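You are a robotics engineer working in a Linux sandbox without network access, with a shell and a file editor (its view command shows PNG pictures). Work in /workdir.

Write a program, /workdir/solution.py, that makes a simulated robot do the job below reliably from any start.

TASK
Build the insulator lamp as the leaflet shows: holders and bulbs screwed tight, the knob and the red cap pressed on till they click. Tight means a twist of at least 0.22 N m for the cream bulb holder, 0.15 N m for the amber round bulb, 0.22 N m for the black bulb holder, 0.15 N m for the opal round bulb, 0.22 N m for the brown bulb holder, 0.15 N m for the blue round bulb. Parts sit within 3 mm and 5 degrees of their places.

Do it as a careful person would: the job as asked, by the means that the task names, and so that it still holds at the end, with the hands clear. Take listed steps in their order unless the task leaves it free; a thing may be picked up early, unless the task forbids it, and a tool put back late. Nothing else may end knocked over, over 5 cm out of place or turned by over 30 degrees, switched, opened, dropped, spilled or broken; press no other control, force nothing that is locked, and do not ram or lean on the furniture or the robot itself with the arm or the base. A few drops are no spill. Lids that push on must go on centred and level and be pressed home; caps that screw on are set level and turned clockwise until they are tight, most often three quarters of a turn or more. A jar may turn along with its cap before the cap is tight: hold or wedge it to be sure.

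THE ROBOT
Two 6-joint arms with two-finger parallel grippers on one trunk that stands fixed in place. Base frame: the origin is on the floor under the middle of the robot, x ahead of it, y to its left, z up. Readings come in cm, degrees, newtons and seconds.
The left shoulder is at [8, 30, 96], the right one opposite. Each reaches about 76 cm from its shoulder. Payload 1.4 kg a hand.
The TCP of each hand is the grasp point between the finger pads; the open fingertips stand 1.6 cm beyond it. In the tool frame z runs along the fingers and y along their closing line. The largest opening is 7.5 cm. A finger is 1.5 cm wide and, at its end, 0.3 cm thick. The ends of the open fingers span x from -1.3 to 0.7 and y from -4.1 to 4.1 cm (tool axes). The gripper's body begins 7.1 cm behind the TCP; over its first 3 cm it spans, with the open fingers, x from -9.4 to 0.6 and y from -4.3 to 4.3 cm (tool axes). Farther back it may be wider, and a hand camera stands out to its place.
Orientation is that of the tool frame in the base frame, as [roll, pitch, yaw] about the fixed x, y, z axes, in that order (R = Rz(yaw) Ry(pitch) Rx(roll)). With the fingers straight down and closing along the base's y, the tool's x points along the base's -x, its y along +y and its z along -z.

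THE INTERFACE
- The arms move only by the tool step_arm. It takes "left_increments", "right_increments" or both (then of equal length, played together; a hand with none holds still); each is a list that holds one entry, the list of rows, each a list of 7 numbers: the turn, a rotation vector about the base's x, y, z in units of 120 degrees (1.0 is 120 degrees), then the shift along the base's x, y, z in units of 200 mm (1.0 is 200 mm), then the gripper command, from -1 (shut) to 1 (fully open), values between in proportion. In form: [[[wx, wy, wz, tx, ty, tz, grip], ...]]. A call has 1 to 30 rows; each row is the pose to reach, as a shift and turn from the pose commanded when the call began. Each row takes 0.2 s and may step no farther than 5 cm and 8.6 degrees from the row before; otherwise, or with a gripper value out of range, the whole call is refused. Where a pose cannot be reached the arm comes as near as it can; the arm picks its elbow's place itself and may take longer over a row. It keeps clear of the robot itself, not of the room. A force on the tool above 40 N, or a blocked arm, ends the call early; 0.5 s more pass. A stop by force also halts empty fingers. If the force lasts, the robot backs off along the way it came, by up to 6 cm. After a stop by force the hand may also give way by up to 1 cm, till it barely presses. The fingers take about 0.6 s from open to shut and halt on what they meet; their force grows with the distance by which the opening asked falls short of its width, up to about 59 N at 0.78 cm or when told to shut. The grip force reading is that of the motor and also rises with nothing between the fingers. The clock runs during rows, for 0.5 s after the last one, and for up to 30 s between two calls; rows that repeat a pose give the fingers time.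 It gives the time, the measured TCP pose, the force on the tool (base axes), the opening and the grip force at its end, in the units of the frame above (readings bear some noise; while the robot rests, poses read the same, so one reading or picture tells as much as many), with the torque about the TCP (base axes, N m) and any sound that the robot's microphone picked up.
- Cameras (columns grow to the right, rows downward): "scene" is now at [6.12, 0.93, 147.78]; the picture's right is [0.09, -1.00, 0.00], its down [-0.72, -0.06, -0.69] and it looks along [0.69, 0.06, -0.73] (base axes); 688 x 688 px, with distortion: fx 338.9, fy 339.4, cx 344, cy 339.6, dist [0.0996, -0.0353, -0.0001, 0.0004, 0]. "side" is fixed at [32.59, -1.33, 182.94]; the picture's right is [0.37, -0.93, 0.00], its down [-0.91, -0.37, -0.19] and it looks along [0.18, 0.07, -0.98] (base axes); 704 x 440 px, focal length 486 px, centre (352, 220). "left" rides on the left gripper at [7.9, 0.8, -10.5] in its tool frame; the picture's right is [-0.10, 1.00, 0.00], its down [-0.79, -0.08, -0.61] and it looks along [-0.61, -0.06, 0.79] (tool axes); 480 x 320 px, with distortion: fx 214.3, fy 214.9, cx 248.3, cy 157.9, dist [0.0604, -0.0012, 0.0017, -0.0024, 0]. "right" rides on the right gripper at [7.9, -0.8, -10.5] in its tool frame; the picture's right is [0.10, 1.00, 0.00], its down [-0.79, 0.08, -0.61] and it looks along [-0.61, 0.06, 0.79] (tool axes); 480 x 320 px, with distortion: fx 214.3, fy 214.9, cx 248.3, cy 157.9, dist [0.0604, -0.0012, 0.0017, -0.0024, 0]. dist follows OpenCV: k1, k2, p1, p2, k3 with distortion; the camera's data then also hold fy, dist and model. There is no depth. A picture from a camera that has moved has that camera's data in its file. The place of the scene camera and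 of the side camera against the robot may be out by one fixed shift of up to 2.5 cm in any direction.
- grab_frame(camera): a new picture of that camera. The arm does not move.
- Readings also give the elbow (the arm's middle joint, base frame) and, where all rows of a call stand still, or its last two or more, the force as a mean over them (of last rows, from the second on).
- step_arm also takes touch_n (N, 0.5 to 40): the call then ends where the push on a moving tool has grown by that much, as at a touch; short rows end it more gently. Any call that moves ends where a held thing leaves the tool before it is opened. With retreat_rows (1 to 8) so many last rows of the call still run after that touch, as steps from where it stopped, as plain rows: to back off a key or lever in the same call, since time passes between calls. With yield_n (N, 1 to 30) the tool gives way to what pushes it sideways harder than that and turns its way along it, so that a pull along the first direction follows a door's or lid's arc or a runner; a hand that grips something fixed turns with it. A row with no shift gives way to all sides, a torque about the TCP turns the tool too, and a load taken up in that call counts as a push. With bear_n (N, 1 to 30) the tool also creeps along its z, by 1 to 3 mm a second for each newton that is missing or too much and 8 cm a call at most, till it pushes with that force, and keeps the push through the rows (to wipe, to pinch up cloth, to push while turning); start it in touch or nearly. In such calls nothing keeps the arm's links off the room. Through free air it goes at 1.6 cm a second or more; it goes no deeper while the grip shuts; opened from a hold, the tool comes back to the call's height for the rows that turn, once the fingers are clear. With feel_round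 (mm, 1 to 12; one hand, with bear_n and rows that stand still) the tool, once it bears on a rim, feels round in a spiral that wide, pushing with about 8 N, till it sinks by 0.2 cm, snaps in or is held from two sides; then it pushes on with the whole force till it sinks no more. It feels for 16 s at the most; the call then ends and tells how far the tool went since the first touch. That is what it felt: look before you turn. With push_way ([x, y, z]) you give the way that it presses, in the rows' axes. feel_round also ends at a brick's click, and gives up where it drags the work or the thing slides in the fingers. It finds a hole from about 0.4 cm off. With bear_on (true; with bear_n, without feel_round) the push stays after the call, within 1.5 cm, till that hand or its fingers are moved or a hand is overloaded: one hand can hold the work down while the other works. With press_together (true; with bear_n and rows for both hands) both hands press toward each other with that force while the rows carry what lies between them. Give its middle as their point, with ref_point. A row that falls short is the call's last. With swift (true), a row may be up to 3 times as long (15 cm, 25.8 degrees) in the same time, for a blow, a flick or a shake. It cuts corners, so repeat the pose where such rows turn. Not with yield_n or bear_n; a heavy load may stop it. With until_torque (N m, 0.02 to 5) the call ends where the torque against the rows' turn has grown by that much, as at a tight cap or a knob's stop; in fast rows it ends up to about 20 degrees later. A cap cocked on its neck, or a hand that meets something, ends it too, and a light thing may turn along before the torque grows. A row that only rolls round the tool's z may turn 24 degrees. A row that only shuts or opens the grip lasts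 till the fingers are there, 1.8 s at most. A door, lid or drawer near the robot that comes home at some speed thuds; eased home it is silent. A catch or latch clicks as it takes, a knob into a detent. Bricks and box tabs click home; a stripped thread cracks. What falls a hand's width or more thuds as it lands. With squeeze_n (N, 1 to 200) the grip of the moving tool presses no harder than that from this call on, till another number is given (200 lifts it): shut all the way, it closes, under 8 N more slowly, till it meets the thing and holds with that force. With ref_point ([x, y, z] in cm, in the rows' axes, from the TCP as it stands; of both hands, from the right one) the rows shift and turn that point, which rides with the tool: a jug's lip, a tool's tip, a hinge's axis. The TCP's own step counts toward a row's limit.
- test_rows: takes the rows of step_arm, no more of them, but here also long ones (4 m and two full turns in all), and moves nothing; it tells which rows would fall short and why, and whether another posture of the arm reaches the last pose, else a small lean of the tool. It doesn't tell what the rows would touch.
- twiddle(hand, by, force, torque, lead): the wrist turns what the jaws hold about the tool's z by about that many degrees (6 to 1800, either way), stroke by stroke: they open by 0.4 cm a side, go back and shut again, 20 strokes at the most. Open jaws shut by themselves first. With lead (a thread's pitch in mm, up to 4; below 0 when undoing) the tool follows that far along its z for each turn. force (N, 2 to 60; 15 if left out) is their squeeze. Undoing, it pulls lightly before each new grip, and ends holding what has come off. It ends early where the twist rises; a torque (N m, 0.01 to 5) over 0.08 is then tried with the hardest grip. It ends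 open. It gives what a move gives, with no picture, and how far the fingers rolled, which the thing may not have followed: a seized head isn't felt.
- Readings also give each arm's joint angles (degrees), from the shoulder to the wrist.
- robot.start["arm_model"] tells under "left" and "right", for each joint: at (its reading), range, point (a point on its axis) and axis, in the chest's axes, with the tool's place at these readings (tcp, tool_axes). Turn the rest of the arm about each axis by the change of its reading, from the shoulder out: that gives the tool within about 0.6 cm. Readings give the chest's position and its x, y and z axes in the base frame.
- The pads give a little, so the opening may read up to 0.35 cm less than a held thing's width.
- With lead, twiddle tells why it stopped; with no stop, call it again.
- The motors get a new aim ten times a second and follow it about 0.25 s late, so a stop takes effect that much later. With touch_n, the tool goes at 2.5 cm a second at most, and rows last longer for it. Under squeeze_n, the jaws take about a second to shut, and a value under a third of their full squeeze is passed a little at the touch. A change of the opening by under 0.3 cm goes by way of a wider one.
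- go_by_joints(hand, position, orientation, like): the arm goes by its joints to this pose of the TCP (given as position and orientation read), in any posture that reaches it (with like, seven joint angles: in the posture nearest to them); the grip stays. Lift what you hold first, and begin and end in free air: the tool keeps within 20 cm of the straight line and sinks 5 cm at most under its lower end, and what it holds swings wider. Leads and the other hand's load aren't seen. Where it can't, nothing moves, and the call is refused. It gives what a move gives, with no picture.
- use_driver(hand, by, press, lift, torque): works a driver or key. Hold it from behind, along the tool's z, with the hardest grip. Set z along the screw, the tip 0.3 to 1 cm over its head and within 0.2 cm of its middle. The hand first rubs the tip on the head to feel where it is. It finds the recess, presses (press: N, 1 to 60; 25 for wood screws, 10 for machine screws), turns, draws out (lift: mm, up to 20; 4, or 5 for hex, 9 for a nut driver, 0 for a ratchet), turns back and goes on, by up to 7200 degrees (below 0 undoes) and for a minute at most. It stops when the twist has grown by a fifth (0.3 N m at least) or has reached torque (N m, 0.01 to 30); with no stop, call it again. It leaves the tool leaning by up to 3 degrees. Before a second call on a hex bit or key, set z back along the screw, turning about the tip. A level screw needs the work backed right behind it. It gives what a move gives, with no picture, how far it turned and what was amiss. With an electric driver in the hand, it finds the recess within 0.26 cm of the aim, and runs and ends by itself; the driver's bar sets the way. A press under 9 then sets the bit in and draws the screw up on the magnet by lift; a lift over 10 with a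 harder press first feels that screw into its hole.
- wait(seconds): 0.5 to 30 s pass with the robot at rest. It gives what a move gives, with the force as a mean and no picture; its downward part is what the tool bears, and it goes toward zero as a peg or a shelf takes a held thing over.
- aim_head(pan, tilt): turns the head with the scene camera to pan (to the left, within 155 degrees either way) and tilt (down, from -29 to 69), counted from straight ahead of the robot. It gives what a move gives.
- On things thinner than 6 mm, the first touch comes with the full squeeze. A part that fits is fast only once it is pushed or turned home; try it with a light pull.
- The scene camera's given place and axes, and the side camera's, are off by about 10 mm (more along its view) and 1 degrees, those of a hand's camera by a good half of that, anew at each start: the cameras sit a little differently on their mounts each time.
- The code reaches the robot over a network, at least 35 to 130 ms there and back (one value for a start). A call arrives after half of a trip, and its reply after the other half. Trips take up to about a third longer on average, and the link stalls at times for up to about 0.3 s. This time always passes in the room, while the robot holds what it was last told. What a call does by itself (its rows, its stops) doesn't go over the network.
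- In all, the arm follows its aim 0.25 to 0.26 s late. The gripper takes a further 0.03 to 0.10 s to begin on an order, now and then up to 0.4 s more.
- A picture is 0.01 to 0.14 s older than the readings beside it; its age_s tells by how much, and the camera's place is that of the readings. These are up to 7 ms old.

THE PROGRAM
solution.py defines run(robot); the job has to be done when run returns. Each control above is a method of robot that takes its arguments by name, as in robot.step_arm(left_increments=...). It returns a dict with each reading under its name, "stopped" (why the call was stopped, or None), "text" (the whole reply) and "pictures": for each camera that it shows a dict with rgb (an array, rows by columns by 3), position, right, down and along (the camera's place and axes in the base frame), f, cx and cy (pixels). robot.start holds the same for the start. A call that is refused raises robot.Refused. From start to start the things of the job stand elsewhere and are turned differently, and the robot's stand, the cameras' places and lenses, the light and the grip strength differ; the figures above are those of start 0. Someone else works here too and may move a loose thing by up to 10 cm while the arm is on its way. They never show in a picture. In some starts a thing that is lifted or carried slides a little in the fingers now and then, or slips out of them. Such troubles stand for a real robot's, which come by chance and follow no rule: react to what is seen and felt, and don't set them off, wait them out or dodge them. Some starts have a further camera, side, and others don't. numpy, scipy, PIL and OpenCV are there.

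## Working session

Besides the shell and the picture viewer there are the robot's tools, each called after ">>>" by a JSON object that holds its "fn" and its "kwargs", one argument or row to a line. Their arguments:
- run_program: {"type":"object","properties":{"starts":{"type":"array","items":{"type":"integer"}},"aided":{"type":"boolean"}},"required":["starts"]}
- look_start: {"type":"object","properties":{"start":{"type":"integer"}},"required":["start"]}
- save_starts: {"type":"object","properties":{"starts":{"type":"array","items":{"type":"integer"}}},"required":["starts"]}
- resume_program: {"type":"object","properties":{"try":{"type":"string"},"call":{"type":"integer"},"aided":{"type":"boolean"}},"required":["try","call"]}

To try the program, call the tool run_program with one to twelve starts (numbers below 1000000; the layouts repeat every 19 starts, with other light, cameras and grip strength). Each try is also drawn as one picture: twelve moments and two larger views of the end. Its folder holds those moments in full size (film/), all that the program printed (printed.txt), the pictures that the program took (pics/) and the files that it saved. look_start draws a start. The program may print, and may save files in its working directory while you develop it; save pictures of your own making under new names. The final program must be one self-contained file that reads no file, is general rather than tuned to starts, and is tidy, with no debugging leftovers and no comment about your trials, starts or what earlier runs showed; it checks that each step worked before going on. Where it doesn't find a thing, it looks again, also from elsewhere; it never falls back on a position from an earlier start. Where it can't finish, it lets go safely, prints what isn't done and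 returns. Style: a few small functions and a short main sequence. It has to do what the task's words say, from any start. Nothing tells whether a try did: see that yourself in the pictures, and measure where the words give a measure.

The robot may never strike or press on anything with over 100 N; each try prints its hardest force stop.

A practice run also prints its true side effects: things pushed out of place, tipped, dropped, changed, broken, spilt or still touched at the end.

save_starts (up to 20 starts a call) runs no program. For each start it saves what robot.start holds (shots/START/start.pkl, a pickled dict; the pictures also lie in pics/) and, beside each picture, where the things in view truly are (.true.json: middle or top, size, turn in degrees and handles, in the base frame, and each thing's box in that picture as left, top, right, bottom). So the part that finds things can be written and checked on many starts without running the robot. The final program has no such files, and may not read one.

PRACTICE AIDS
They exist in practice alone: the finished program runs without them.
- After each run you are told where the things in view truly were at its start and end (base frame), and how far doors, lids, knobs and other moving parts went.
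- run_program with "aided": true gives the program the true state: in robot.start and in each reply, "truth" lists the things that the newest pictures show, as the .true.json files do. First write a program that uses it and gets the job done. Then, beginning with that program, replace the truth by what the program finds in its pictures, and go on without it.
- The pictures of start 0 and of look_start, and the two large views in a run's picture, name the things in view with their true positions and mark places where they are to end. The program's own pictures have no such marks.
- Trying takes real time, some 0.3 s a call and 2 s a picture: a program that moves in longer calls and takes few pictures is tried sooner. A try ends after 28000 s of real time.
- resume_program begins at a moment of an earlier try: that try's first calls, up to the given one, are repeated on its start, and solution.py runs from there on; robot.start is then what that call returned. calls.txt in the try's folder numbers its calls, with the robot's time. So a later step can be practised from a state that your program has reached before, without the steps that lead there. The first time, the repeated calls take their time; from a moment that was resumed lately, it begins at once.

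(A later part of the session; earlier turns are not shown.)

```bash
cd /workdir; df -h . /tmp | cat; cat > dev/lib0.py <<'EOF'
import numpy as np, time, pickle, cv2
from scipy.spatial.transform import Rotation as Rot
np.set_printoptions(precision=2,suppress=True,linewidth=160)
X,Y,Z=np.eye(3)
DOWN=np.diag([-1.,1,-1])
SIDE={'left':1,'right':-1}
def rot(axis, deg):
    return Rot.from_rotvec(np.asarray(axis,float)*np.radians(deg)).as_matrix()
def rotvec(R): return Rot.from_matrix(R).as_rotvec(degrees=True)
LO=np.array([-100,-80,20,-86,-86,-116.]); HI=np.array([100,116,172,86,86,116.])
def ik(h,p,R):
    "heading, shoulder, elbow, wrist pitch, wrist lean, roll"
    w=p+R@[-4.4,0,-16.63]-[6,30*SIDE[h],96]
    hd=np.degrees(np.arctan2(w[1],w[0]))
    a,b,c=Rot.from_matrix(rot(Z,-hd)@R@DOWN).as_euler('YXZ',degrees=True)
    r=np.hypot(w[0],w[1])-2+7.4*np.sin(np.radians(a)); z=w[2]+7.4*np.cos(np.radians(a))
    d=np.hypot(r,z)
    cb=(d*d-26.4**2-25.22**2)/(2*26.4*25.22)
    bend=np.arccos(np.clip(cb,-1,1))
    q2=np.degrees(np.arctan2(r,z)-np.arctan2(25.22*np.sin(bend),26.4+25.22*np.cos(bend)))
    q4=np.degrees(bend)+13.8-(d-51.62)*10*(cb>1)
    return np.array([hd,q2,q4,180+a-q2-q4,b,c])
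def fk(h,q):
    hd,q2,q4,q5,b,c=q
    Rz=rot(Z,hd); R5=rot(Y,q2+q4+q5-180)
    w=2*X+rot(Y,q2)@Z*26.4+rot(Y,q2+q4-13.8)@Z*25.22-R5@Z*7.4
    R=Rz@R5@rot(X,b)@rot(Z,c)@DOWN
    return Rz@w+[6,30*SIDE[h],96]-R@[-4.4,0,-16.63],R
def margin(h,p,R):
    q=ik(h,p,R); return min((q-LO).min(),(HI-q).min())
def ori(yaw,tilt): return rot(Z,yaw)@rot(Y,-tilt)@DOWN
def heading(h,p): return np.degrees(np.arctan2(p[1]-30*SIDE[h],p[0]-6))
class Bot:
    def __init__(s,robot):
        s.robot=robot; s.r=robot.start; s.grip={'left':1,'right':1}; s.log=[]; s.truth=robot.start.get('truth')
        s.log.append(dict(kind='start',r=robot.start))
    def pose(s,h):
        return np.array(s.r[h+'_position']), Rot.from_euler('xyz',s.r[h+'_orientation'],degrees=True).as_matrix()
    def q(s,h):
        j=s.r[h+'_joint angles']; k=SIDE[h]
        return np.array([-k*j[0],j[1],j[3],j[4],k*(j[5]-90),k*j[6]])
    def rows(s,h,rows,**kw):
        t=time.time()
        s.r=s.robot.step_arm(**{h+'_increments':[[list(map(float,x)) for x in rows]]},**kw)
        s.log.append(dict(kind='step',h=h,rows=rows,kw=kw,r=s.r,real=time.time()-t))
        if s.r['stopped']: print('  stopped:',s.r['stopped'])
        for l in s.r['text'].split('\n'):
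            if not l.startswith(('clock','left_','right_','chest','head','left joints','right joints')): print('  >',l)
        return s.r
    def path(s,h,poses,**kw):
        p0,R0=s.pose(h)
        rows=[list(rotvec(R@R0.T)/120)+list((p-p0)/20)+[s.grip[h]] for p,R in poses]
        return s.rows(h,rows,**kw)
    def go(s,h,p,R,step=3,hold=0,**kw):
        p0,R0=s.pose(h); d=np.array(p)-p0; w=rotvec(R@R0.T)
        n=int(min(30-hold,max(1,np.ceil(np.linalg.norm(d)/step),np.ceil(np.linalg.norm(w)/7))))
        ts=[(i+1)/n for i in range(n)]+[1]*hold
        return s.path(h,[(p0+d*t,rot(w,t)@R0) for t in ts],**kw)
    def goq(s,h,p,R):
        q0=ik(h,*s.pose(h)); q1=ik(h,np.array(p,float),R)
        for n in range(2,60):
            P=[fk(h,q0+(q1-q0)*i/n) for i in range(n+1)]
            if all(np.linalg.norm(a[0]-b[0])<4 and np.linalg.norm(rotvec(a[1]@b[1].T))<7.5 for a,b in zip(P,P[1:])): break
        for i in range(1,n+1,30): s.path(h,P[i:i+30])
    def shift(s,h,d,n=1,hold=0,**kw):
        return s.rows(h,[[0,0,0]+list(np.array(d)*min(i+1,n)/n/20)+[s.grip[h]] for i in range(n+hold)],**kw)
    def jaws(s,h,w,n=1,**kw):
        s.grip[h]=float(np.clip(w/3.75-1,-1,1)); return s.shift(h,[0,0,0],n,**kw)
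    def shot(s,c,tag=''):
        t=time.time(); x=s.robot.grab_frame(camera=c); s.truth=x.get('truth')
        s.log.append(dict(kind='pic',cam=c,tag=tag,pic=x['pictures'][c],truth=s.truth,r=s.r,real=time.time()-t))
        return x['pictures'][c]
    def find(s,name): return [t for t in s.truth if t['name']==name]
    def state(s,h): return f"t{s.r['clock']} p{np.array(s.r[h+'_position'])} o{np.array(s.r[h+'_orientation'])} F{np.array(s.r[h+'_force'])} T{np.array(s.r[h+'_wrist_torque'])} w{s.r[h+'_width']} g{s.r[h+'_gripper_force']}"
    def save(s): pickle.dump(s.log,open('log.pkl','wb'))
EOF
cat > dev/e1.py <<'EOF'
def run(robot):
    b=Bot(robot)
    try: main(b)
    finally: b.save()
def main(b):
    T=list(b.truth)
    for h in SIDE:
        print(ik(h,*b.pose(h)),b.q(h),fk(h,b.q(h))[0],b.pose(h)[0])
    park={h:(np.array([15,52*SIDE[h],100.]),ori(68*SIDE[h],0)) for h in SIDE}
    for h in SIDE: b.goq(h,*park[h]); print(b.state(h))
    b.shot('scene'); b.shot('side')
    # leaflet
    h='left'
    for p,t in (((52,20,100),35),((58,22,98),45),((58,12,98),45),((58,4,98),45),((60,12,104),60),((60,20,104),60),((60,4,104),60),((50,12,100),30)):
        R=ori(-10,t); print(p,t,margin(h,np.array(p),R))
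        if margin(h,np.array(p),R)>0:
            b.goq(h,p,R); b.shot(h,'leaf'); print(b.state(h))
    b.goq(h,*park[h])
    for h in SIDE:
        for t in T:
            c=np.array(t['centre'])
            if (c[1]>-3)!=(h=='left') or 'base' in t['name']: continue
            for tilt in (0,30):
                R=ori(heading(h,c),tilt); p=np.array([c[0],c[1],t['foot_top_z'][1]+(5 if tilt==0 else 6)])
                p[2]=max(p[2],84)
                if tilt: p[2]=max(p[2],86); p+=R@[-2,0,0]*[1,1,0]
                m=margin(h,p,R)
                if m<0 or c[0]>37 and abs(c[1])<25: print('skip',t['name'],tilt); continue
                p0,R0=b.pose(h)
                up=np.array([p[0],p[1],max(94,p[2])])
                if np.linalg.norm((p-p0)[:2])>4:
                    if p0[2]<92: b.go(h,[p0[0],p0[1],94],R0)
                    b.goq(h,up,R)
                b.go(h,p,R); b.shot(h,t['name']); print(t['name'],p,b.state(h))
        p0,R0=b.pose(h); b.go(h,[p0[0],p0[1],96],R0)
        if h=='left':
            for d in ([.1,0,0],)*6+([-.1,0,0],)*6+([0,.1,0],)*6+([0,-.1,0],)*6+([0,0,.1],)*6+([0,0,-.1],)*6:
                b.shift(h,d); print(d,b.state(h))
        b.goq(h,*park[h])
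EOF
cat dev/lib0.py dev/e1.py > solution.py
```

```text
Filesystem      Size  Used Avail Use% Mounted on
/dev/vda        252G  1.5G   80G   2% /
/dev/vda        252G  1.5G   80G   2% /
```

>>> {"fn": "run_program", "kwargs": {
  "starts": [9],
  "aided": true
}}

```text
start 9: the program ran to its end; ended at 148 s after 135 calls; force stops 0; side effects: none; picture: runs/003_start9/film.png
truly, at the start (base frame, cm): oak lamp base middle [43.0, 0.0, 81.5], turned -90.0 degrees; brass cup middle [26.2, 29.4, 74.6], turned -162.0 degrees; brown insulator middle [31.2, 9.5, 75.8], turned 100.0 degrees; brass cup middle [26.0, 39.9, 74.6], turned -65.0 degrees; white insulator middle [20.6, -2.1, 75.8], turned -2.0 degrees; steel collar middle [54.6, -9.8, 74.7], turned 168.0 degrees; green insulator middle [31.1, 18.9, 75.8], turned -120.0 degrees; brass cup middle [38.5, 32.7, 74.6], turned -94.0 degrees; copper sleeve middle [21.8, -12.5, 75.4], turned 154.0 degrees; white insulator middle [45.4, 21.2, 75.8], turned 164.0 degrees; cream bulb holder middle [30.0, -8.3, 76.5], turned 11.0 degrees; amber round bulb middle [61.9, -31.5, 77.8], turned 128.0 degrees; black bulb holder middle [31.1, -20.5, 76.5], turned 0.0 degrees; opal round bulb middle [43.9, -46.4, 77.8], turned -15.0 degrees; brown bulb holder middle [23.7, -19.8, 76.5], turned 105.0 degrees; blue round bulb middle [29.4, -27.6, 77.8], turned -89.0 degrees
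truly, at the end (base frame, cm): oak lamp base middle [43.0, 0.0, 81.5], turned -90.0 degrees; brass cup middle [26.2, 29.4, 74.6], turned -162.0 degrees; brown insulator middle [31.2, 9.5, 75.8], turned 100.0 degrees; brass cup middle [26.0, 39.9, 74.6], turned -65.0 degrees; white insulator middle [20.6, -2.1, 75.8], turned -2.0 degrees; steel collar middle [54.6, -9.8, 74.7], turned 168.0 degrees; green insulator middle [31.1, 18.9, 75.8], turned -120.0 degrees; brass cup middle [38.5, 32.7, 74.6], turned -94.0 degrees; copper sleeve middle [21.8, -12.5, 75.4], turned 154.0 degrees; white insulator middle [45.4, 21.2, 75.8], turned 164.0 degrees; cream bulb holder middle [30.0, -8.3, 76.5], turned 11.0 degrees; amber round bulb middle [61.9, -31.5, 77.8], turned 128.0 degrees; black bulb holder middle [31.1, -20.5, 76.5], turned 0.0 degrees; opal round bulb middle [43.9, -46.4, 77.8], turned -15.0 degrees; brown bulb holder middle [23.7, -19.8, 76.5], turned 105.0 degrees; blue round bulb middle [29.4, -27.6, 77.8], turned -89.0 degrees
.5 g0.1
[0, 0, -0.1] t92.9 p[40.14 32.86 96.41] o[-179.7   29.3 -175.2] F[ 0.8 -0.9  0.8] T[ 0.01  0.02 -0.02] w7.5 g0.0
[0, 0, -0.1] t93.7 p[40.11 32.85 96.28] o[-179.7   29.3 -175.2] F[0.9 1.  1.1] T[ 0.04  0.05 -0.04] w7.5 g0.0
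[0, 0, -0.1] t94.4 p[40.07 32.87 96.17] o[-179.7   29.3 -175.2] F[-0.1  0.1  0.6] T[0.   0.01 0.04] w7.5 g0.0
[0, 0, -0.1] t95.2 p[40.02 32.87 95.99] o[-179.7   29.1 -175.2] F[-1.5 -0.3 -1.8] T[ 0.01 -0.02 -0.02] w7.5 g0.1
skip steel collar 0
skip steel collar 30
copper sleeve [ 21.8 -12.5  84. ] t103.0 p[ 21.57 -12.52  84.01] o[-180.     0.2 -132. ] F[-0.1 -0.4  0. ] T[-0.01  0.07  0.  ] w7.5 g0.0
copper sleeve [ 22.96 -11.21  86.  ] t104.9 p[ 22.93 -11.14  85.78] o[ 179.8   29.3 -132.3] F[ 1.3 -0.4 -0.6] T[0.01 0.03 0.01] w7.5 g0.1
cream bulb holder [30.  -8.3 84. ] t109.0 p[30.32 -8.04 84.08] o[-180.     0.4 -138.2] F[-0.6 -0.4  0.3] T[-0.05  0.03 -0.02] w7.5 g0.1
cream bulb holder [31.28 -7.14 86.  ] t110.7 p[31.19 -7.34 85.78] o[ 179.7   29.2 -138. ] F[1.2 1.1 0.1] T[-0.01  0.06 -0.03] w7.5 g0.0
skip amber round bulb 0
amber round bulb [ 63.63 -31.55  87.6 ] t116.4 p[ 63.24 -31.42  86.41] o[-179.8   28.3  178.7] F[-1.  -0.3  0.3] T[0.   0.06 0.01] w7.5 g0.0
  > right hand out of reach, approached as far as the arm can: row 3 (row 3: the arm can't take that pose from this posture; short by 0.9 cm and 0.0 degrees)
black bulb holder [ 31.1 -20.5  84. ] t121.9 p[ 31.35 -20.26  84.59] o[ 179.8    0.6 -159.4] F[ 0.5 -0.3 -0.4] T[ 0.01  0.   -0.03] w7.5 g0.3
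black bulb holder [ 32.72 -19.89  86.  ] t123.5 p[ 32.58 -19.96  85.91] o[-179.8   29.6 -159.1] F[ 0.5 -0.2 -0.3] T[0.05 0.06 0.02] w7.5 g0.0
opal round bulb [ 43.9 -46.4  86.6] t128.6 p[ 44.08 -46.19  86.91] o[-179.8   -0.1  156.9] F[-0.3  0.7  0.9] T[ 0.02  0.   -0.01] w7.5 g0.1
opal round bulb [ 45.49 -47.09  87.6 ] t130.3 p[ 45.44 -46.97  87.07] o[-180.    29.   156.8] F[ 1.5 -0.4  0.6] T[-0.01  0.02  0.02] w7.5 g0.1
brown bulb holder [ 23.7 -19.8  84. ] t136.0 p[ 23.49 -19.74  84.28] o[ 180.     0.1 -150.2] F[-0.6  1.1  0.6] T[-0.01  0.07 -0.03] w7.5 g0.2
brown bulb holder [ 25.2  -18.94  86.  ] t137.8 p[ 25.07 -19.02  85.83] o[-179.7   29.7 -149.7] F[ 1.  -0.9  0.1] T[ 0.03 -0.04  0.04] w7.5 g0.2
blue round bulb [ 29.4 -27.6  86.6] t142.0 p[ 29.56 -27.65  86.73] o[ 179.9    0.3 -174.2] F[ 0.7 -0.2  0.5] T[ 0.01  0.03 -0.03] w7.5 g0.0
blue round bulb [ 31.12 -27.42  87.6 ] t143.7 p[ 31.15 -27.49  87.48] o[ 179.8   29.5 -174.3] F[1.8 0.  0.9] T[-0.04  0.09 -0.01] w7.5 g0.1
```

```bash
cd /workdir; ls runs/*9; cat runs/*start9/printed.txt | cut -c1-170
```

```text
calls.txt
film
film.png
log.pkl
pics
printed.txt
solution.py
[-41.18  11.68  84.12  83.94  -0.44  41.08] [-41.2  11.6  84.1  84.   -0.4  41.1] [ 25.9    8.58 101.39] [ 25.92   8.56 101.34]
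[ 17.97  16.11  87.73  76.16  -0.32 -17.97] [ 18.   16.1  87.7  76.2  -0.3 -18. ] [ 34.48 -19.41  97.33] [ 34.49 -19.43  97.31]
t3.6 p[14.96 52.1  99.83] o[ 179.7   -0.1 -111.8] F[0.9 2.5 1.6] T[-0.02  0.01  0.03] w7.5 g0.0
t6.6 p[ 15.2  -52.04  99.99] o[-179.9    0.1  112.1] F[-0.3  0.1  0.2] T[-0.03 -0.01  0.01] w7.5 g0.1
(52, 20, 100) 35 40.97077244981888
t11.1 p[ 51.82  19.86 100.24] o[-179.7   35.   169.8] F[-2.5  0.2 -1. ] T[-0.04  0.   -0.01] w7.5 g0.1
(58, 22, 98) 45 58.48914062838712
t12.2 p[58.09 22.23 98.26] o[-179.8   45.5  170.6] F[-3.2 -0.2  0.1] T[-0.01  0.01  0.01] w7.5 g0.1
(58, 12, 98) 45 51.89220062656416
t13.6 p[57.97 11.74 97.81] o[179.9  44.8 169.1] F[-3.7  1.3 -0.3] T[-0.05 -0.02 -0.03] w7.5 g0.1
(58, 4, 98) 45 35.33362289033829
t14.7 p[57.88  3.87 98.06] o[-179.8   45.2  170. ] F[-2.8  1.5 -0.2] T[ 0.01  0.01 -0.04] w7.5 g0.0
(60, 12, 104) 60 58.4696023659307
t15.9 p[ 60.13  12.35 103.53] o[179.5  59.3 170.7] F[ 1.1 -0.6  0.1] T[0.01 0.02 0.04] w7.5 g0.0
(60, 20, 104) 60 65.7902452820226
t17.0 p[ 60.07  19.94 104.03] o[179.9  59.9 169.8] F[-0.1 -0.1 -0.9] T[-0.03 -0.03  0.06] w7.5 g0.0
(60, 4, 104) 60 44.58196421093197
t18.7 p[ 59.77   3.98 104.46] o[-179.3   60.6  169.9] F[ 0.7 -0.6 -0.1] T[-0.02  0.07 -0.02] w7.5 g0.1
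(50, 12, 100) 30 30.31087036934737
t20.4 p[50.29 11.86 99.68] o[179.3  30.1 169.6] F[ 2.3 -1.   1. ] T[0.01 0.02 0.03] w7.5 g0.0
brass cup [26.2 29.4 84. ] t29.1 p[26.34 29.43 84.13] o[-179.9    0.3  178.4] F[ 0.  -0.3  0.4] T[-0.01  0.02  0.03] w7.5 g0.0
brass cup [27.93 29.35 86.  ] t30.8 p[27.77 29.24 85.97] o[179.6  29.5 178. ] F[-0.3  1.1 -1.3] T[-0.05 -0.04 -0.03] w7.5 g0.0
  > left hand out of reach, approached as far as the arm can: row 2 (row 2: the arm would meet the robot's body; short by 2.7 cm and 0.0 degrees)
brown insulator [31.2  9.5 84. ] t35.3 p[31.43  9.48 84.17] o[179.9  -0.2 140.9] F[ 0.6 -0.2  0.4] T[0.   0.03 0.02] w7.5 g0.0
brown insulator [32.54  8.41 86.  ] t37.0 p[32.49  8.29 85.61] o[-180.    29.5  140.9] F[ 2.4 -1.  -0.5] T[ 0.01  0.06 -0.04] w7.5 g0.1
brass cup [26.  39.9 84. ] t42.5 p[26.07 40.16 84.12] o[ 179.7    0.4 -153.6] F[-0.4 -0.5  1.1] T[0.04 0.03 0.02] w7.5 g0.2
brass cup [27.55 40.67 86.  ] t44.4 p[27.45 40.71 85.93] o[-179.5   29.6 -153.7] F[1.7 0.5 0.3] T[0.03 0.04 0.07] w7.5 g0.0
  > left hand out of reach, approached as far as the arm can: row 4 (row 4: the arm would meet the robot's body; short by 0.9 cm and 0.0 degrees)
white insulator [20.6 -2.1 84. ] t50.7 p[20.62 -2.07 85.29] o[-179.8    0.1  114.6] F[-1.   2.  -0.7] T[0.02 0.04 0.02] w7.5 g0.0
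white insulator [21.32 -3.68 86.  ] t52.6 p[21.33 -3.58 85.62] o[179.4  29.3 114.4] F[ 0.7 -2.8 -0.7] T[ 0.02  0.05 -0.04] w7.5 g0.0
green insulator [31.1 18.9 84. ] t57.2 p[31.17 18.75 84.17] o[179.9   0.  156.1] F[ 1.7 -0.5  1.2] T[-0.01  0.04 -0.03] w7.5 g0.0
green insulator [32.68 18.2  86.  ] t58.9 p[32.42 18.1  85.82] o[-179.5   29.1  156.5] F[ 1.2  0.1 -0.6] T[0.01 0.03 0.04] w7.5 g0.1
brass cup [38.5 32.7 84. ] t63.5 p[38.76 32.6  83.95] o[-180.     0.2 -175.3] F[0.1 0.1 1.3] T[-0.02  0.04 -0.03] w7.5 g0.1
brass cup [40.23 32.84 86.  ] t65.2 p[40.08 32.86 85.81] o[-179.6   29.  -175.2] F[ 2.2  0.5 -0.4] T[0.01 0.04 0.02] w7.5 g0.1
skip white insulator 0
skip white insulator 30
[0.1, 0, 0] t67.4 p[40.22 32.85 95.92] o[-179.7   29.2 -175.2] F[-0.5 -0.4 -0.8] T[-0.01  0.02  0.01] w7.5 g0.1
[0.1, 0, 0] t68.2 p[40.34 32.82 96.03] o[-179.7   29.4 -175.2] F[-1.  -0.8 -0.3] T[0.01 0.   0.01] w7.5 g0.1
[0.1, 0, 0] t69.0 p[40.34 32.82 96.04] o[-179.7   29.4 -175.2] F[0.3 0.9 0.1] T[-0.02 -0.03  0.  ] w7.5 g0.0
[0.1, 0, 0] t69.8 p[40.38 32.91 96.01] o[-179.7   29.4 -175.1] F[-1.2  0.1  0.8] T[ 0.03 -0.01  0.03] w7.5 g0.1
[0.1, 0, 0] t70.6 p[40.52 32.88 96.11] o[-179.7   29.5 -175.2] F[-0.2  1.   0.5] T[ 0.02 -0.02  0.01] w7.5 g0.1
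[0.1, 0, 0] t71.4 p[40.63 32.85 96.1 ] o[-179.7   29.5 -175.2] F[-1.6  0.6 -0.5] T[ 0.03 -0.01  0.02] w7.5 g0.0
[-0.1, 0, 0] t72.2 p[40.62 32.85 96.11] o[-179.7   29.5 -175.2] F[-0.3  0.4  0.5] T[ 0.   -0.02 -0.02] w7.5 g0.0
[-0.1, 0, 0] t73.0 p[40.6  32.9  96.09] o[-179.7   29.5 -175.2] F[0.2 0.2 0.4] T[-0.01 -0.03 -0.04] w7.5 g0.0
[-0.1, 0, 0] t73.8 p[40.54 32.94 96.06] o[-179.7   29.5 -175.1] F[ 1.2 -0.3 -0.1] T[-0.02  0.06 -0.02] w7.5 g0.0
[-0.1, 0, 0] t74.6 p[40.46 32.89 95.97] o[-179.7   29.3 -175.1] F[ 0.6 -0.5  0. ] T[0.03 0.04 0.01] w7.5 g0.1
[-0.1, 0, 0] t75.4 p[40.33 32.9  95.99] o[-179.7   29.3 -175.1] F[1.3 0.1 0.8] T[-0.01  0.04  0.01] w7.5 g0.1
[-0.1, 0, 0] t76.2 p[40.27 32.89 96.03] o[-179.7   29.4 -175.1] F[0.2 0.5 0.5] T[-0.03  0.02  0.  ] w7.5 g0.1
[0, 0.1, 0] t77.0 p[40.23 32.99 96.1 ] o[-179.7   29.5 -175.1] F[ 0.5 -0.5  0.8] T[0.01 0.03 0.02] w7.5 g0.1
[0, 0.1, 0] t77.8 p[40.16 33.06 96.05] o[-179.8   29.4 -175. ] F[ 0.  -0.6  0.3] T[-0.01 -0.01  0.01] w7.5 g0.1
[0, 0.1, 0] t78.5 p[40.14 33.12 96.06] o[-179.8   29.4 -175. ] F[ 0.5 -0.3 -0.5] T[0.01 0.01 0.01] w7.5 g0.0
[0, 0.1, 0] t79.3 p[40.13 33.32 96.02] o[-179.8   29.4 -174.9] F[0.4 1.3 0.6] T[-0.01  0.02  0.04] w7.5 g0.1
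[0, 0.1, 0] t80.1 p[40.13 33.31 96.03] o[-179.9   29.4 -174.9] F[ 1.3 -1.5  0.7] T[0.04 0.01 0.04] w7.5 g0.0
[0, 0.1, 0] t80.9 p[40.1  33.49 96.01] o[-179.9   29.4 -174.9] F[-0.8 -0.1  0.5] T[0.02 0.02 0.01] w7.5 g0.0
[0, -0.1, 0] t81.7 p[40.1  33.44 96.02] o[-179.9   29.4 -175. ] F[0.  0.2 0.2] T[-0.04  0.02  0.01] w7.5 g0.0
[0, -0.1, 0] t82.5 p[40.11 33.38 96.03] o[-179.9   29.4 -175. ] F[0.1 0.3 1.1] T[0.01 0.   0.03] w7.5 g0.0
[0, -0.1, 0] t83.3 p[40.14 33.31 96.01] o[-179.9   29.4 -175.1] F[0.6 0.6 0.3] T[ 0.   -0.01 -0.03] w7.5 g0.0
[0, -0.1, 0] t84.1 p[40.14 33.1  96.03] o[-179.8   29.4 -175.2] F[0.2 0.2 0. ] T[ 0.01 -0.01  0.01] w7.5 g0.1
[0, -0.1, 0] t84.9 p[40.14 33.1  96.03] o[-179.8   29.4 -175.2] F[ 0.2 -0.3  0.6] T[-0.04  0.02 -0.02] w7.5 g0.0
[0, -0.1, 0] t85.7 p[40.15 32.92 96.  ] o[-179.7   29.4 -175.3] F[0.3 0.3 0.3] T[0.01 0.   0.  ] w7.5 g0.0
[0, 0, 0.1] t86.5 p[40.14 32.89 96.04] o[-179.7   29.5 -175.3] F[0.5 0.4 0.3] T[-0.01  0.   -0.01] w7.5 g0.1
[0, 0, 0.1] t87.3 p[40.1  32.88 96.03] o[-179.7   29.4 -175.3] F[0.9 1.3 1. ] T[-0.03 -0.03 -0.06] w7.5 g0.0
[0, 0, 0.1] t88.1 p[40.04 32.89 96.1 ] o[-179.7   29.3 -175.2] F[ 0.  -0.4 -0.7] T[-0.02 -0.05 -0.05] w7.5 g0.0
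[0, 0, 0.1] t88.9 p[40.03 32.91 96.15] o[-179.7   29.2 -175.2] F[0.4 1.1 0.1] T[ 0.   -0.01 -0.02] w7.5 g0.2
[0, 0, 0.1] t89.7 p[40.06 32.91 96.18] o[-179.7   29.2 -175.2] F[0.6 0.  0.1] T[ 0.   -0.01 -0.01] w7.5 g0.0
[0, 0, 0.1] t90.5 p[40.14 32.86 96.43] o[-179.7   29.3 -175.2] F[ 0.3  0.7 -0.9] T[ 0.01 -0.03 -0.03] w7.5 g0.1
[0, 0, -0.1] t91.3 p[40.14 32.86 96.43] o[-179.7   29.4 -175.2] F[ 0.4 -0.8  0.7] T[-0.01  0.02  0.  ] w7.5 g0.0
[0, 0, -0.1] t92.1 p[40.14 32.86 96.42] o[-179.7   29.3 -175.2] F[ 1.  -0.3  0.3] T[ 0.01  0.02 -0.01] w7.5 g0.1
[0, 0, -0.1] t92.9 p[40.14 32.86 96.41] o[-179.7   29.3 -175.2] F[ 0.8 -0.9  0.8] T[ 0.01  0.02 -0.02] w7.5 g0.0
[0, 0, -0.1] t93.7 p[40.11 32.85 96.28] o[-179.7   29.3 -175.2] F[0.9 1.  1.1] T[ 0.04  0.05 -0.04] w7.5 g0.0
[0, 0, -0.1] t94.4 p[40.07 32.87 96.17] o[-179.7   29.3 -175.2] F[-0.1  0.1  0.6] T[0.   0.01 0.04] w7.5 g0.0
[0, 0, -0.1] t95.2 p[40.02 32.87 95.99] o[-179.7   29.1 -175.2] F[-1.5 -0.3 -1.8] T[ 0.01 -0.02 -0.02] w7.5 g0.1
skip steel collar 0
skip steel collar 30
copper sleeve [ 21.8 -12.5  84. ] t103.0 p[ 21.57 -12.52  84.01] o[-180.     0.2 -132. ] F[-0.1 -0.4  0. ] T[-0.01  0.07  0.  ] w7.5 g0.0
copper sleeve [ 22.96 -11.21  86.  ] t104.9 p[ 22.93 -11.14  85.78] o[ 179.8   29.3 -132.3] F[ 1.3 -0.4 -0.6] T[0.01 0.03 0.01] w7.5 g0.1
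cream bulb holder [30.  -8.3 84. ] t109.0 p[30.32 -8.04 84.08] o[-180.     0.4 -138.2] F[-0.6 -0.4  0.3] T[-0.05  0.03 -0.02] w7.5 g0.1
cream bulb holder [31.28 -7.14 86.  ] t110.7 p[31.19 -7.34 85.78] o[ 179.7   29.2 -138. ] F[1.2 1.1 0.1] T[-0.01  0.06 -0.03] w7.5 g0.0
skip amber round bulb 0
amber round bulb [ 63.63 -31.55  87.6 ] t116.4 p[ 63.24 -31.42  86.41] o[-179.8   28.3  178.7] F[-1.  -0.3  0.3] T[0.   0.06 0.01] w7.5 g0.0
  > right hand out of reach, approached as far as the arm can: row 3 (row 3: the arm can't take that pose from this posture; short by 0.9 cm and 0.0 degrees)
black bulb holder [ 31.1 -20.5  84. ] t121.9 p[ 31.35 -20.26  84.59] o[ 179.8    0.6 -159.4] F[ 0.5 -0.3 -0.4] T[ 0.01  0.   -0.03] w7.5 g0.3
black bulb holder [ 32.72 -19.89  86.  ] t123.5 p[ 32.58 -19.96  85.91] o[-179.8   29.6 -159.1] F[ 0.5 -0.2 -0.3] T[0.05 0.06 0.02] w7.5 g0.0
opal round bulb [ 43.9 -46.4  86.6] t128.6 p[ 44.08 -46.19  86.91] o[-179.8   -0.1  156.9] F[-0.3  0.7  0.9] T[ 0.02  0.   -0.01] w7.5 g0.1
opal round bulb [ 45.49 -47.09  87.6 ] t130.3 p[ 45.44 -46.97  87.07] o[-180.    29.   156.8] F[ 1.5 -0.4  0.6] T[-0.01  0.02  0.02] w7.5 g0.1
brown bulb holder [ 23.7 -19.8  84. ] t136.0 p[ 23.49 -19.74  84.28] o[ 180.     0.1 -150.2] F[-0.6  1.1  0.6] T[-0.01  0.07 -0.03] w7.5 g0.2
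brown bulb holder [ 25.2  -18.94  86.  ] t137.8 p[ 25.07 -19.02  85.83] o[-179.7   29.7 -149.7] F[ 1.  -0.9  0.1] T[ 0.03 -0.04  0.04] w7.5 g0.2
blue round bulb [ 29.4 -27.6  86.6] t142.0 p[ 29.56 -27.65  86.73] o[ 179.9    0.3 -174.2] F[ 0.7 -0.2  0.5] T[ 0.01  0.03 -0.03] w7.5 g0.0
blue round bulb [ 31.12 -27.42  87.6 ] t143.7 p[ 31.15 -27.49  87.48] o[ 179.8   29.5 -174.3] F[1.8 0.  0.9] T[-0.04  0.09 -0.01] w7.5 g0.1
```

```bash
cd /workdir; cat > dev/vw.py <<'EOF'
import cv2,numpy as np,pickle,glob
def load(n):
    return pickle.load(open(glob.glob(f'/workdir/runs/{n:03d}_*/log.pkl')[0],'rb'))
def sheet(ims,cols,out='/workdir/v/a.png',s=1,flip=False,labels=None):
    o=[]
    for k,a in enumerate(ims):
        a=np.ascontiguousarray(a[::-1,::-1] if flip else a)
        a=cv2.resize(a,None,fx=s,fy=s,interpolation=cv2.INTER_CUBIC if s>1 else cv2.INTER_AREA)
        if labels: cv2.putText(a,str(labels[k]),(3,14),0,.5,(255,0,255),1,cv2.LINE_AA)
        o.append(a)
    H=max(a.shape[0] for a in o);W=max(a.shape[1] for a in o)
    o=[np.pad(a,((0,H-a.shape[0]),(0,W-a.shape[1]),(0,0))) for a in o]
    while len(o)%cols:o.append(o[0]*0)
    cv2.imwrite(out,np.vstack([np.hstack(o[i:i+cols]) for i in range(0,len(o),cols)])[:,:,::-1])
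EOF
cd dev; python3 -c "
from vw import *
L=load(3)
P=[l for l in L if l['kind']=='pic']
print([(l['cam'],round(l['real'],1)) for l in P][:8], sum(l['real'] for l in P), sum(l['real'] for l in L if l['kind']=='step'))
A=[l['pic']['rgb'] for l in P if l['tag']=='leaf']
sheet([A[i] for i in (1,2,3,4)],2,s=1.7,flip=True)
sheet([P[0]['pic']['rgb'][100:560]],1,'../v/b.png',s=1.6)
"
```

```text
[('scene', 2.1), ('side', 0.7), ('left', 0.9), ('left', 1.2), ('left', 0.7), ('left', 0.6), ('left', 0.7), ('left', 0.7)] 31.83328604698181 106.010986328125
```

View /workdir/v/a.png

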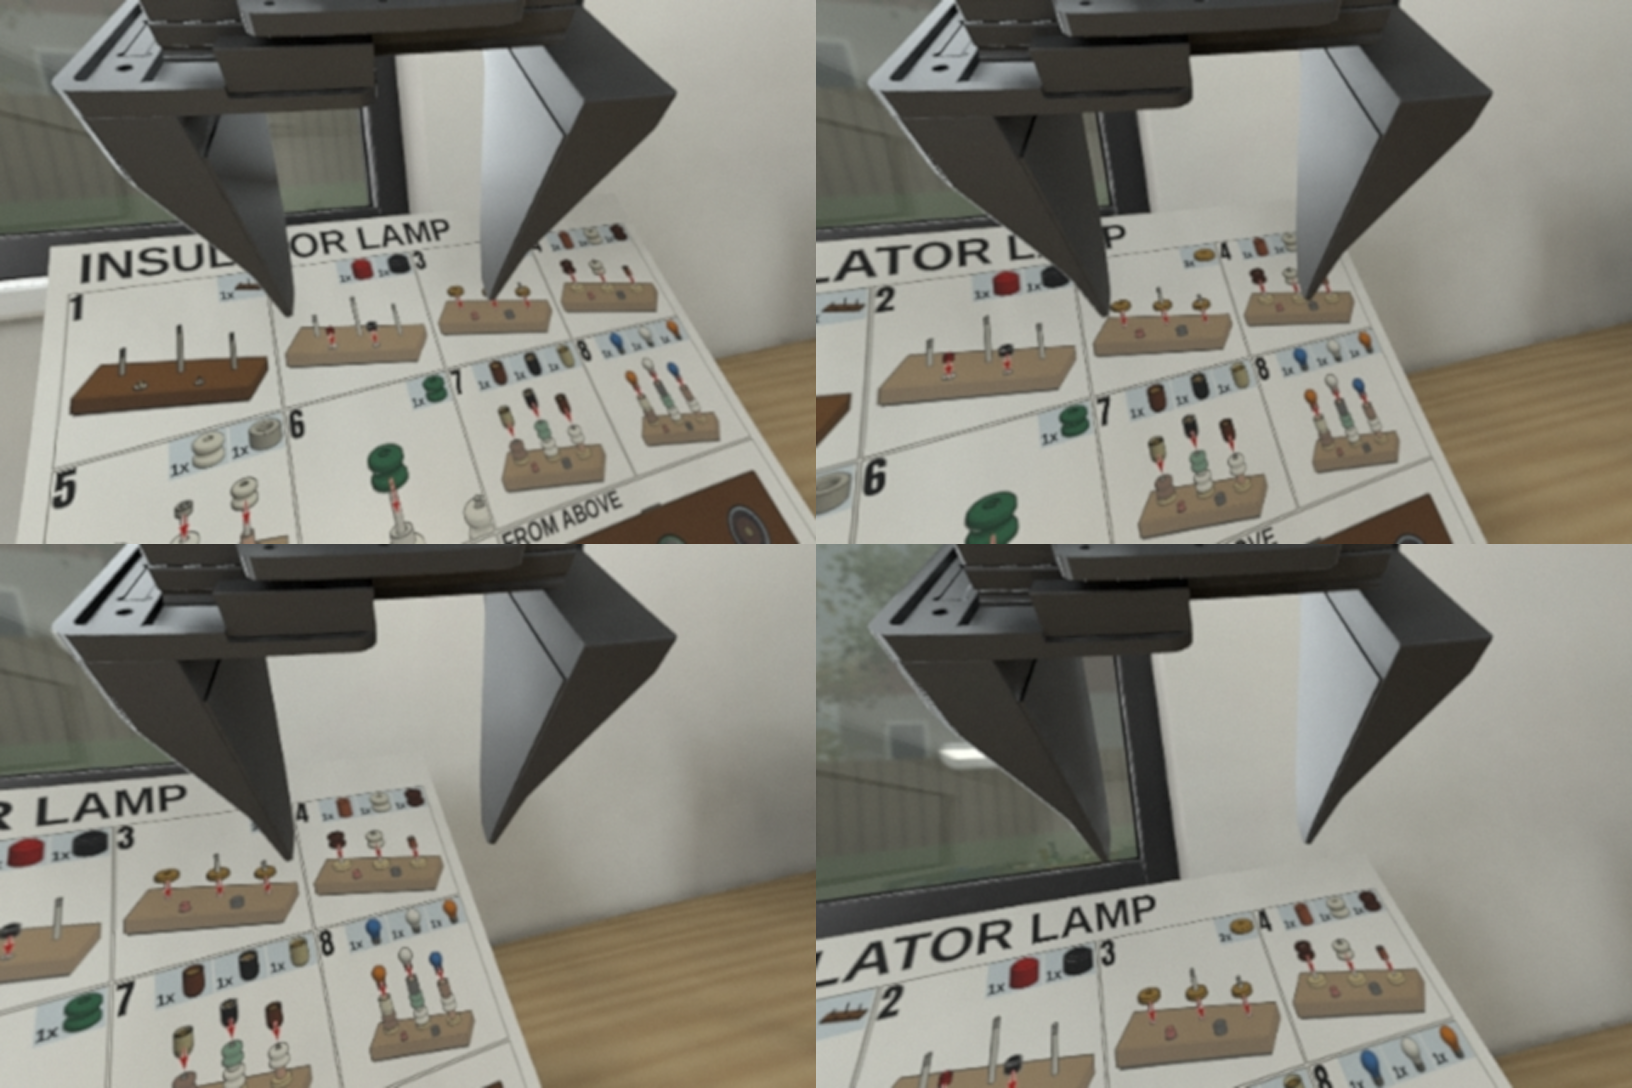

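View /workdir/v/b.png

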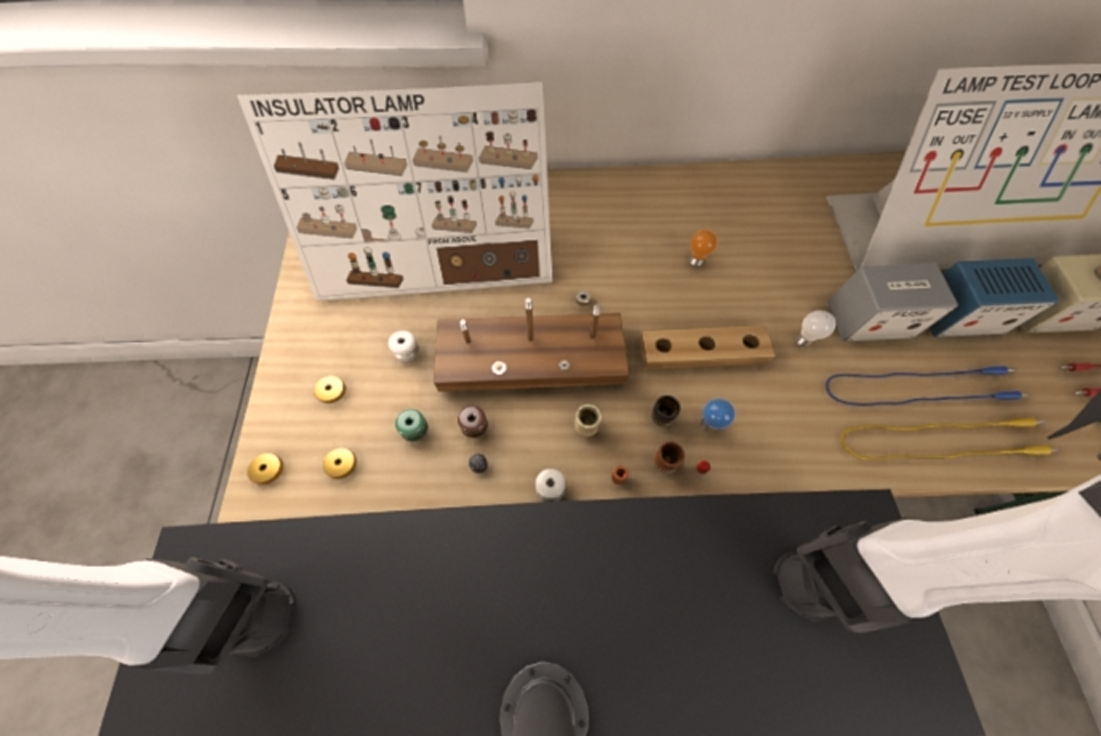

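```bash
cd /workdir/dev; python3 -c "
from vw import *
L=load(3)
P=[l for l in L if l['kind']=='pic' and l['tag'] not in ('','leaf')]
print([(i,l['tag']) for i,l in enumerate(P)])
I=[0,1,2,3,7,9,12,13,14,15,16,18,20,22,24]
sheet([P[i]['pic']['rgb'][0:200,100:400] for i in I],5,s=1.15,flip=True,labels=I)
"
```

```text
[(0, 'brass cup'), (1, 'brass cup'), (2, 'brown insulator'), (3, 'brown insulator'), (4, 'brass cup'), (5, 'brass cup'), (6, 'white insulator'), (7, 'white insulator'), (8, 'green insulator'), (9, 'green insulator'), (10, 'brass cup'), (11, 'brass cup'), (12, 'copper sleeve'), (13, 'copper sleeve'), (14, 'cream bulb holder'), (15, 'cream bulb holder'), (16, 'amber round bulb'), (17, 'black bulb holder'), (18, 'black bulb holder'), (19, 'opal round bulb'), (20, 'opal round bulb'), (21, 'brown bulb holder'), (22, 'brown bulb holder'), (23, 'blue round bulb'), (24, 'blue round bulb')]
```

View /workdir/v/a.png

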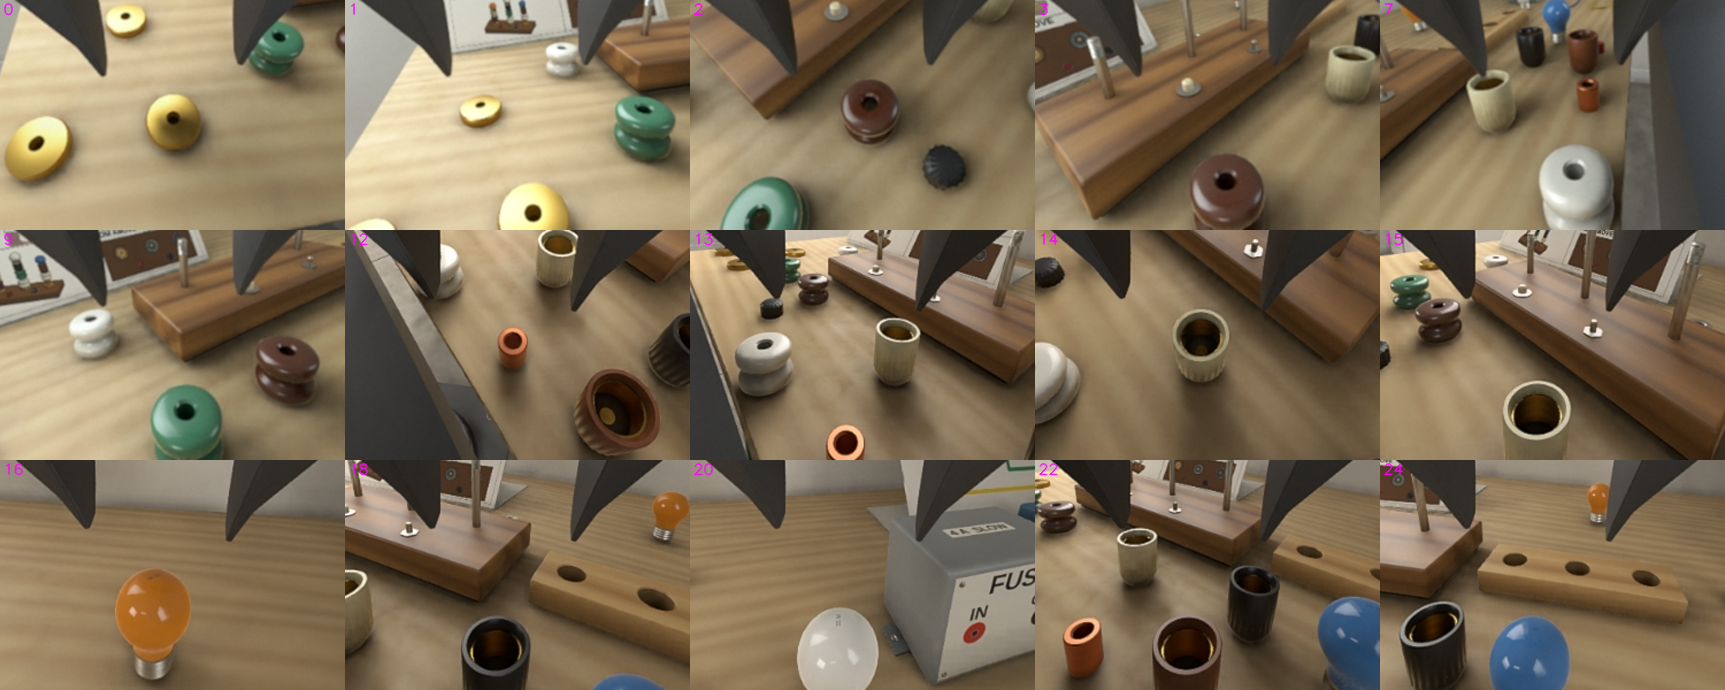

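```bash
cd /workdir/dev; cat > cam.py <<'EOF'
from lib0 import *
class Cam:
    def __init__(s,pic):
        s.p=np.array(pic['position'],float); R=np.array([pic['right'],pic['down'],pic['along']]).T
        s.R=Rot.from_matrix(R).as_matrix()
        s.K=np.array([[pic['f'],0,pic['cx']],[0,pic.get('fy',pic['f']),pic['cy']],[0,0,1]]); s.d=np.array(pic.get('dist',np.zeros(5)),float); s.rgb=pic['rgb']
    def proj(s,P):
        c=(np.asarray(P,float)-s.p)@s.R; x=c[...,0]/np.maximum(c[...,2],.5); y=c[...,1]/np.maximum(c[...,2],.5)
        r2=np.minimum(x*x+y*y,2.5); k1,k2,p1,p2,k3=s.d; g=1+k1*r2+k2*r2*r2
        return np.stack([(x*g+2*p1*x*y+p2*(r2+2*x*x))*s.K[0,0]+s.K[0,2],(y*g+p1*(r2+2*y*y)+2*p2*x*y)*s.K[1,1]+s.K[1,2]],-1)
    def ray(s,uv):
        n=cv2.undistortPoints(np.array(uv,float).reshape(-1,1,2),s.K,s.d).reshape(-1,2)
        d=np.c_[n,np.ones(len(n))]@s.R.T
        return d/np.linalg.norm(d,axis=1)[:,None]
    def onz(s,uv,z):
        d=s.ray(uv); return s.p+d*((z-s.p[2])/d[:,2])[:,None]
def circle(c,r,n=40):
    a=np.linspace(0,2*np.pi,n); return np.array(c)+r*np.c_[np.cos(a),np.sin(a),0*a]
def draw(im,uv,s=1,col=(255,0,255)):
    cv2.polylines(im,[np.round(((uv+.5)*s-.5)*16).astype(np.int32)],False,col,1,cv2.LINE_AA,4)
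EOF
python3 -c "
from vw import *
from cam import *
L=load(3)
P=[l for l in L if l['kind']=='pic' and l['tag'] not in ('','leaf')]
o=[]
for i in (0,3,9,13,17,22):
    c=Cam(P[i]['pic']); im=c.rgb.copy()
    for t in L[0]['r']['truth']:
        if 'base' in t['name']:
            draw(im,c.proj(np.array(t['centre'])*[1,1,0]+[[x,y,77] for x,y in ((6,15.5),(-6,15.5),(-6,-15.5),(6,-15.5),(6,15.5))]));continue
        if (np.array(t['centre'])-c.p)@c.R[:,2]<4: continue
        for z in t['foot_top_z']: draw(im,c.proj(circle(t['centre'][:2]+[z],t['size'][0]/2)))
    o.append(im)
sheet(o,3,s=1.15,flip=True)
"
```

```text
(no output)
```

View /workdir/v/a.png

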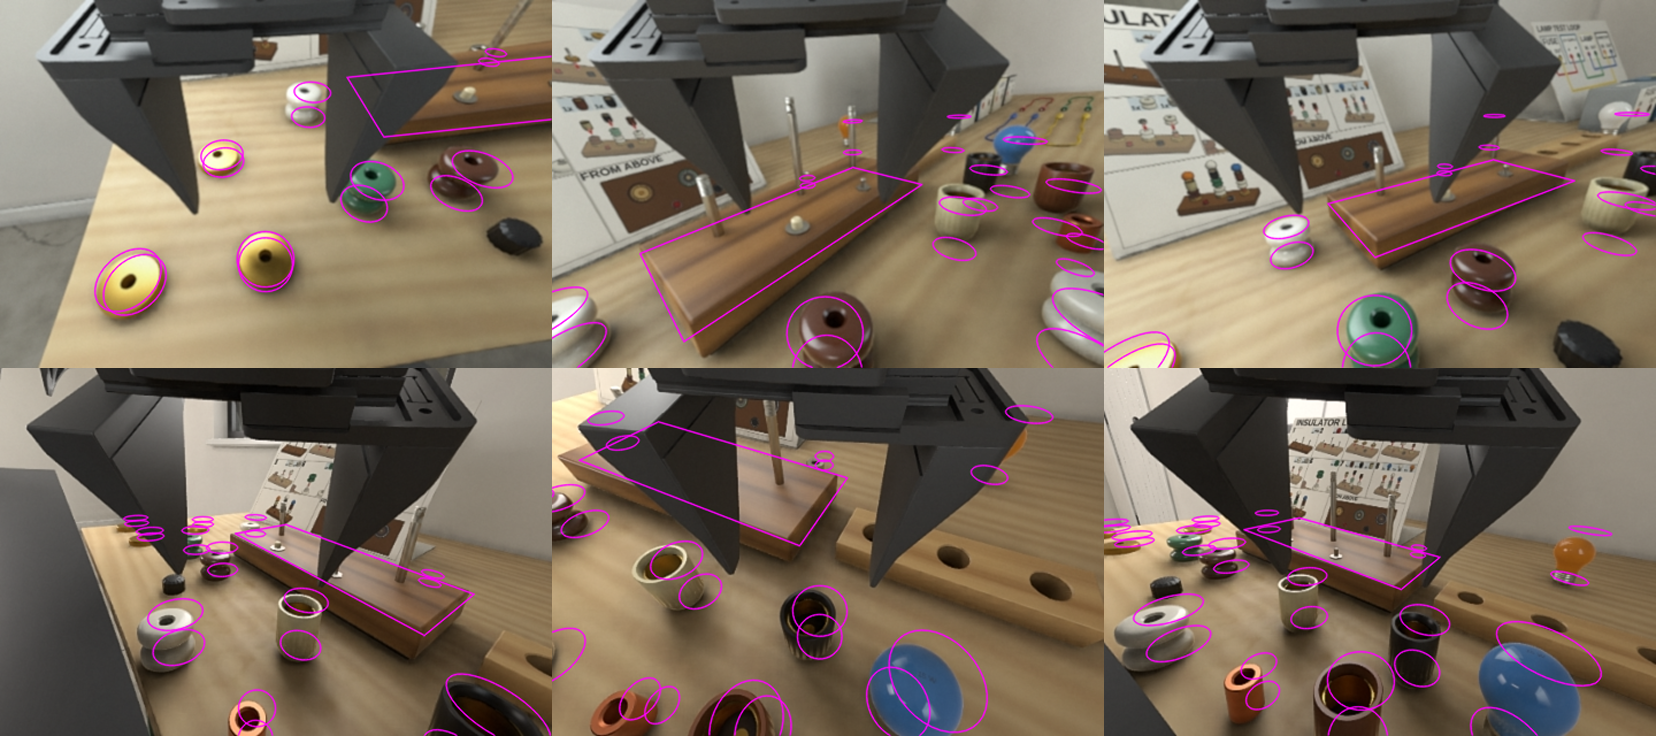

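```bash
cd /workdir; sed -i "s/^class Bot:/LOGF=open('dbg.txt','w')\ndef print(*a):\n    LOGF.write(' '.join(map(str,a))+'\\\\n'); LOGF.flush()\nclass Bot:/" dev/lib0.py; sed -i 's/^LOGF=open.*/LOGF=open("dbg.txt","w") if __name__!="lib0" else __import__("sys").stdout/' dev/lib0.py; cat > dev/e2.py <<'EOF'
def run(robot):
    b=Bot(robot)
    try: main(b)
    finally: b.save()
def view(b,h,target,yaw,tilt,dist,tag,off=18):
    "camera dist from target; target off degrees from the optical axis toward the free side"
    R=ori(yaw,tilt); a=np.radians(37.6-off)
    d=R@[-np.sin(a),0,np.cos(a)]
    p=np.array(target)-d*dist-R@[7.9,0,-10.5]
    m=margin(h,p,R); print(tag,h,p,m,'cam',np.array(target)-d*dist)
    if m<0: return
    b.goq(h,p,R); b.shot(h,tag); print(b.state(h))
def main(b):
    park={h:(np.array([15,52*SIDE[h],100.]),ori(68*SIDE[h],0)) for h in SIDE}
    for h in SIDE: b.goq(h,*park[h])
    b.shot('scene'); b.shot('side')
    h='left'
    b.goq(h,[35,25,100],ori(0,20))
    for tg,yaw,tilt,dist,off in (([63,20,80],-10,35,25,0),([63,20,80],-10,50,18,15),([63,20,79],-10,50,12,15),([62,14,78],-10,45,13,15),([59,14.5,77.5],-20,45,9,15),([59,5,77.5],-20,45,9,15),([63,10,80],-20,50,22,15),([63,10,80],-20,20,28,15),
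        ([58.7,31.6,74.7],0,45,10,15),([58.7,31.6,74.7],0,20,12,15),([67.3,35.2,75.8],0,52,12,10),([69.5,43.8,74.6],10,50,14,10),([59,40.6,75.8],10,52,12,10),([51,30.6,74.6],0,50,11,10),([51,30.6,74.6],0,10,13,15),([43,27,74.6],0,50,10,10),([43,27,74.6],0,20,11,15),([44.6,18.4,75.8],-10,60,11,10),([43.1,4.6,76.5],-20,58,14,10)):
        view(b,h,tg,yaw,tilt,dist,str(tg),off)
        p,R=b.pose(h); b.go(h,p+[-2,0,4],R)
    b.goq(h,[35,25,100],ori(0,20)); b.goq(h,*park[h])
    h='right'
    b.goq(h,[35,-25,100],ori(0,20))
    for tg,yaw,tilt,dist,off in (([42.8,-25.1,76.5],0,62,12,10),([42.8,-25.1,78],0,0,12,25),([55.9,-28.5,77.8],-20,62,13,10),([51.2,-18.1,76.5],40,58,12,10),([45,-9,74.6],30,50,9,10),([45,-9,74.6],30,20,11,15),([43.1,-.6,75.4],20,55,10,10),([63,3,80],25,35,25,0),([63,3,80],25,45,18,15),([63,0,80],25,50,13,15),([63,10,80],25,20,30,15)):
        view(b,h,tg,yaw,tilt,dist,str(tg),off)
        p,R=b.pose(h); b.go(h,p+[-2,0,5],R)
EOF
cat dev/lib0.py dev/e2.py > solution.py
```

```text
(no output)
```

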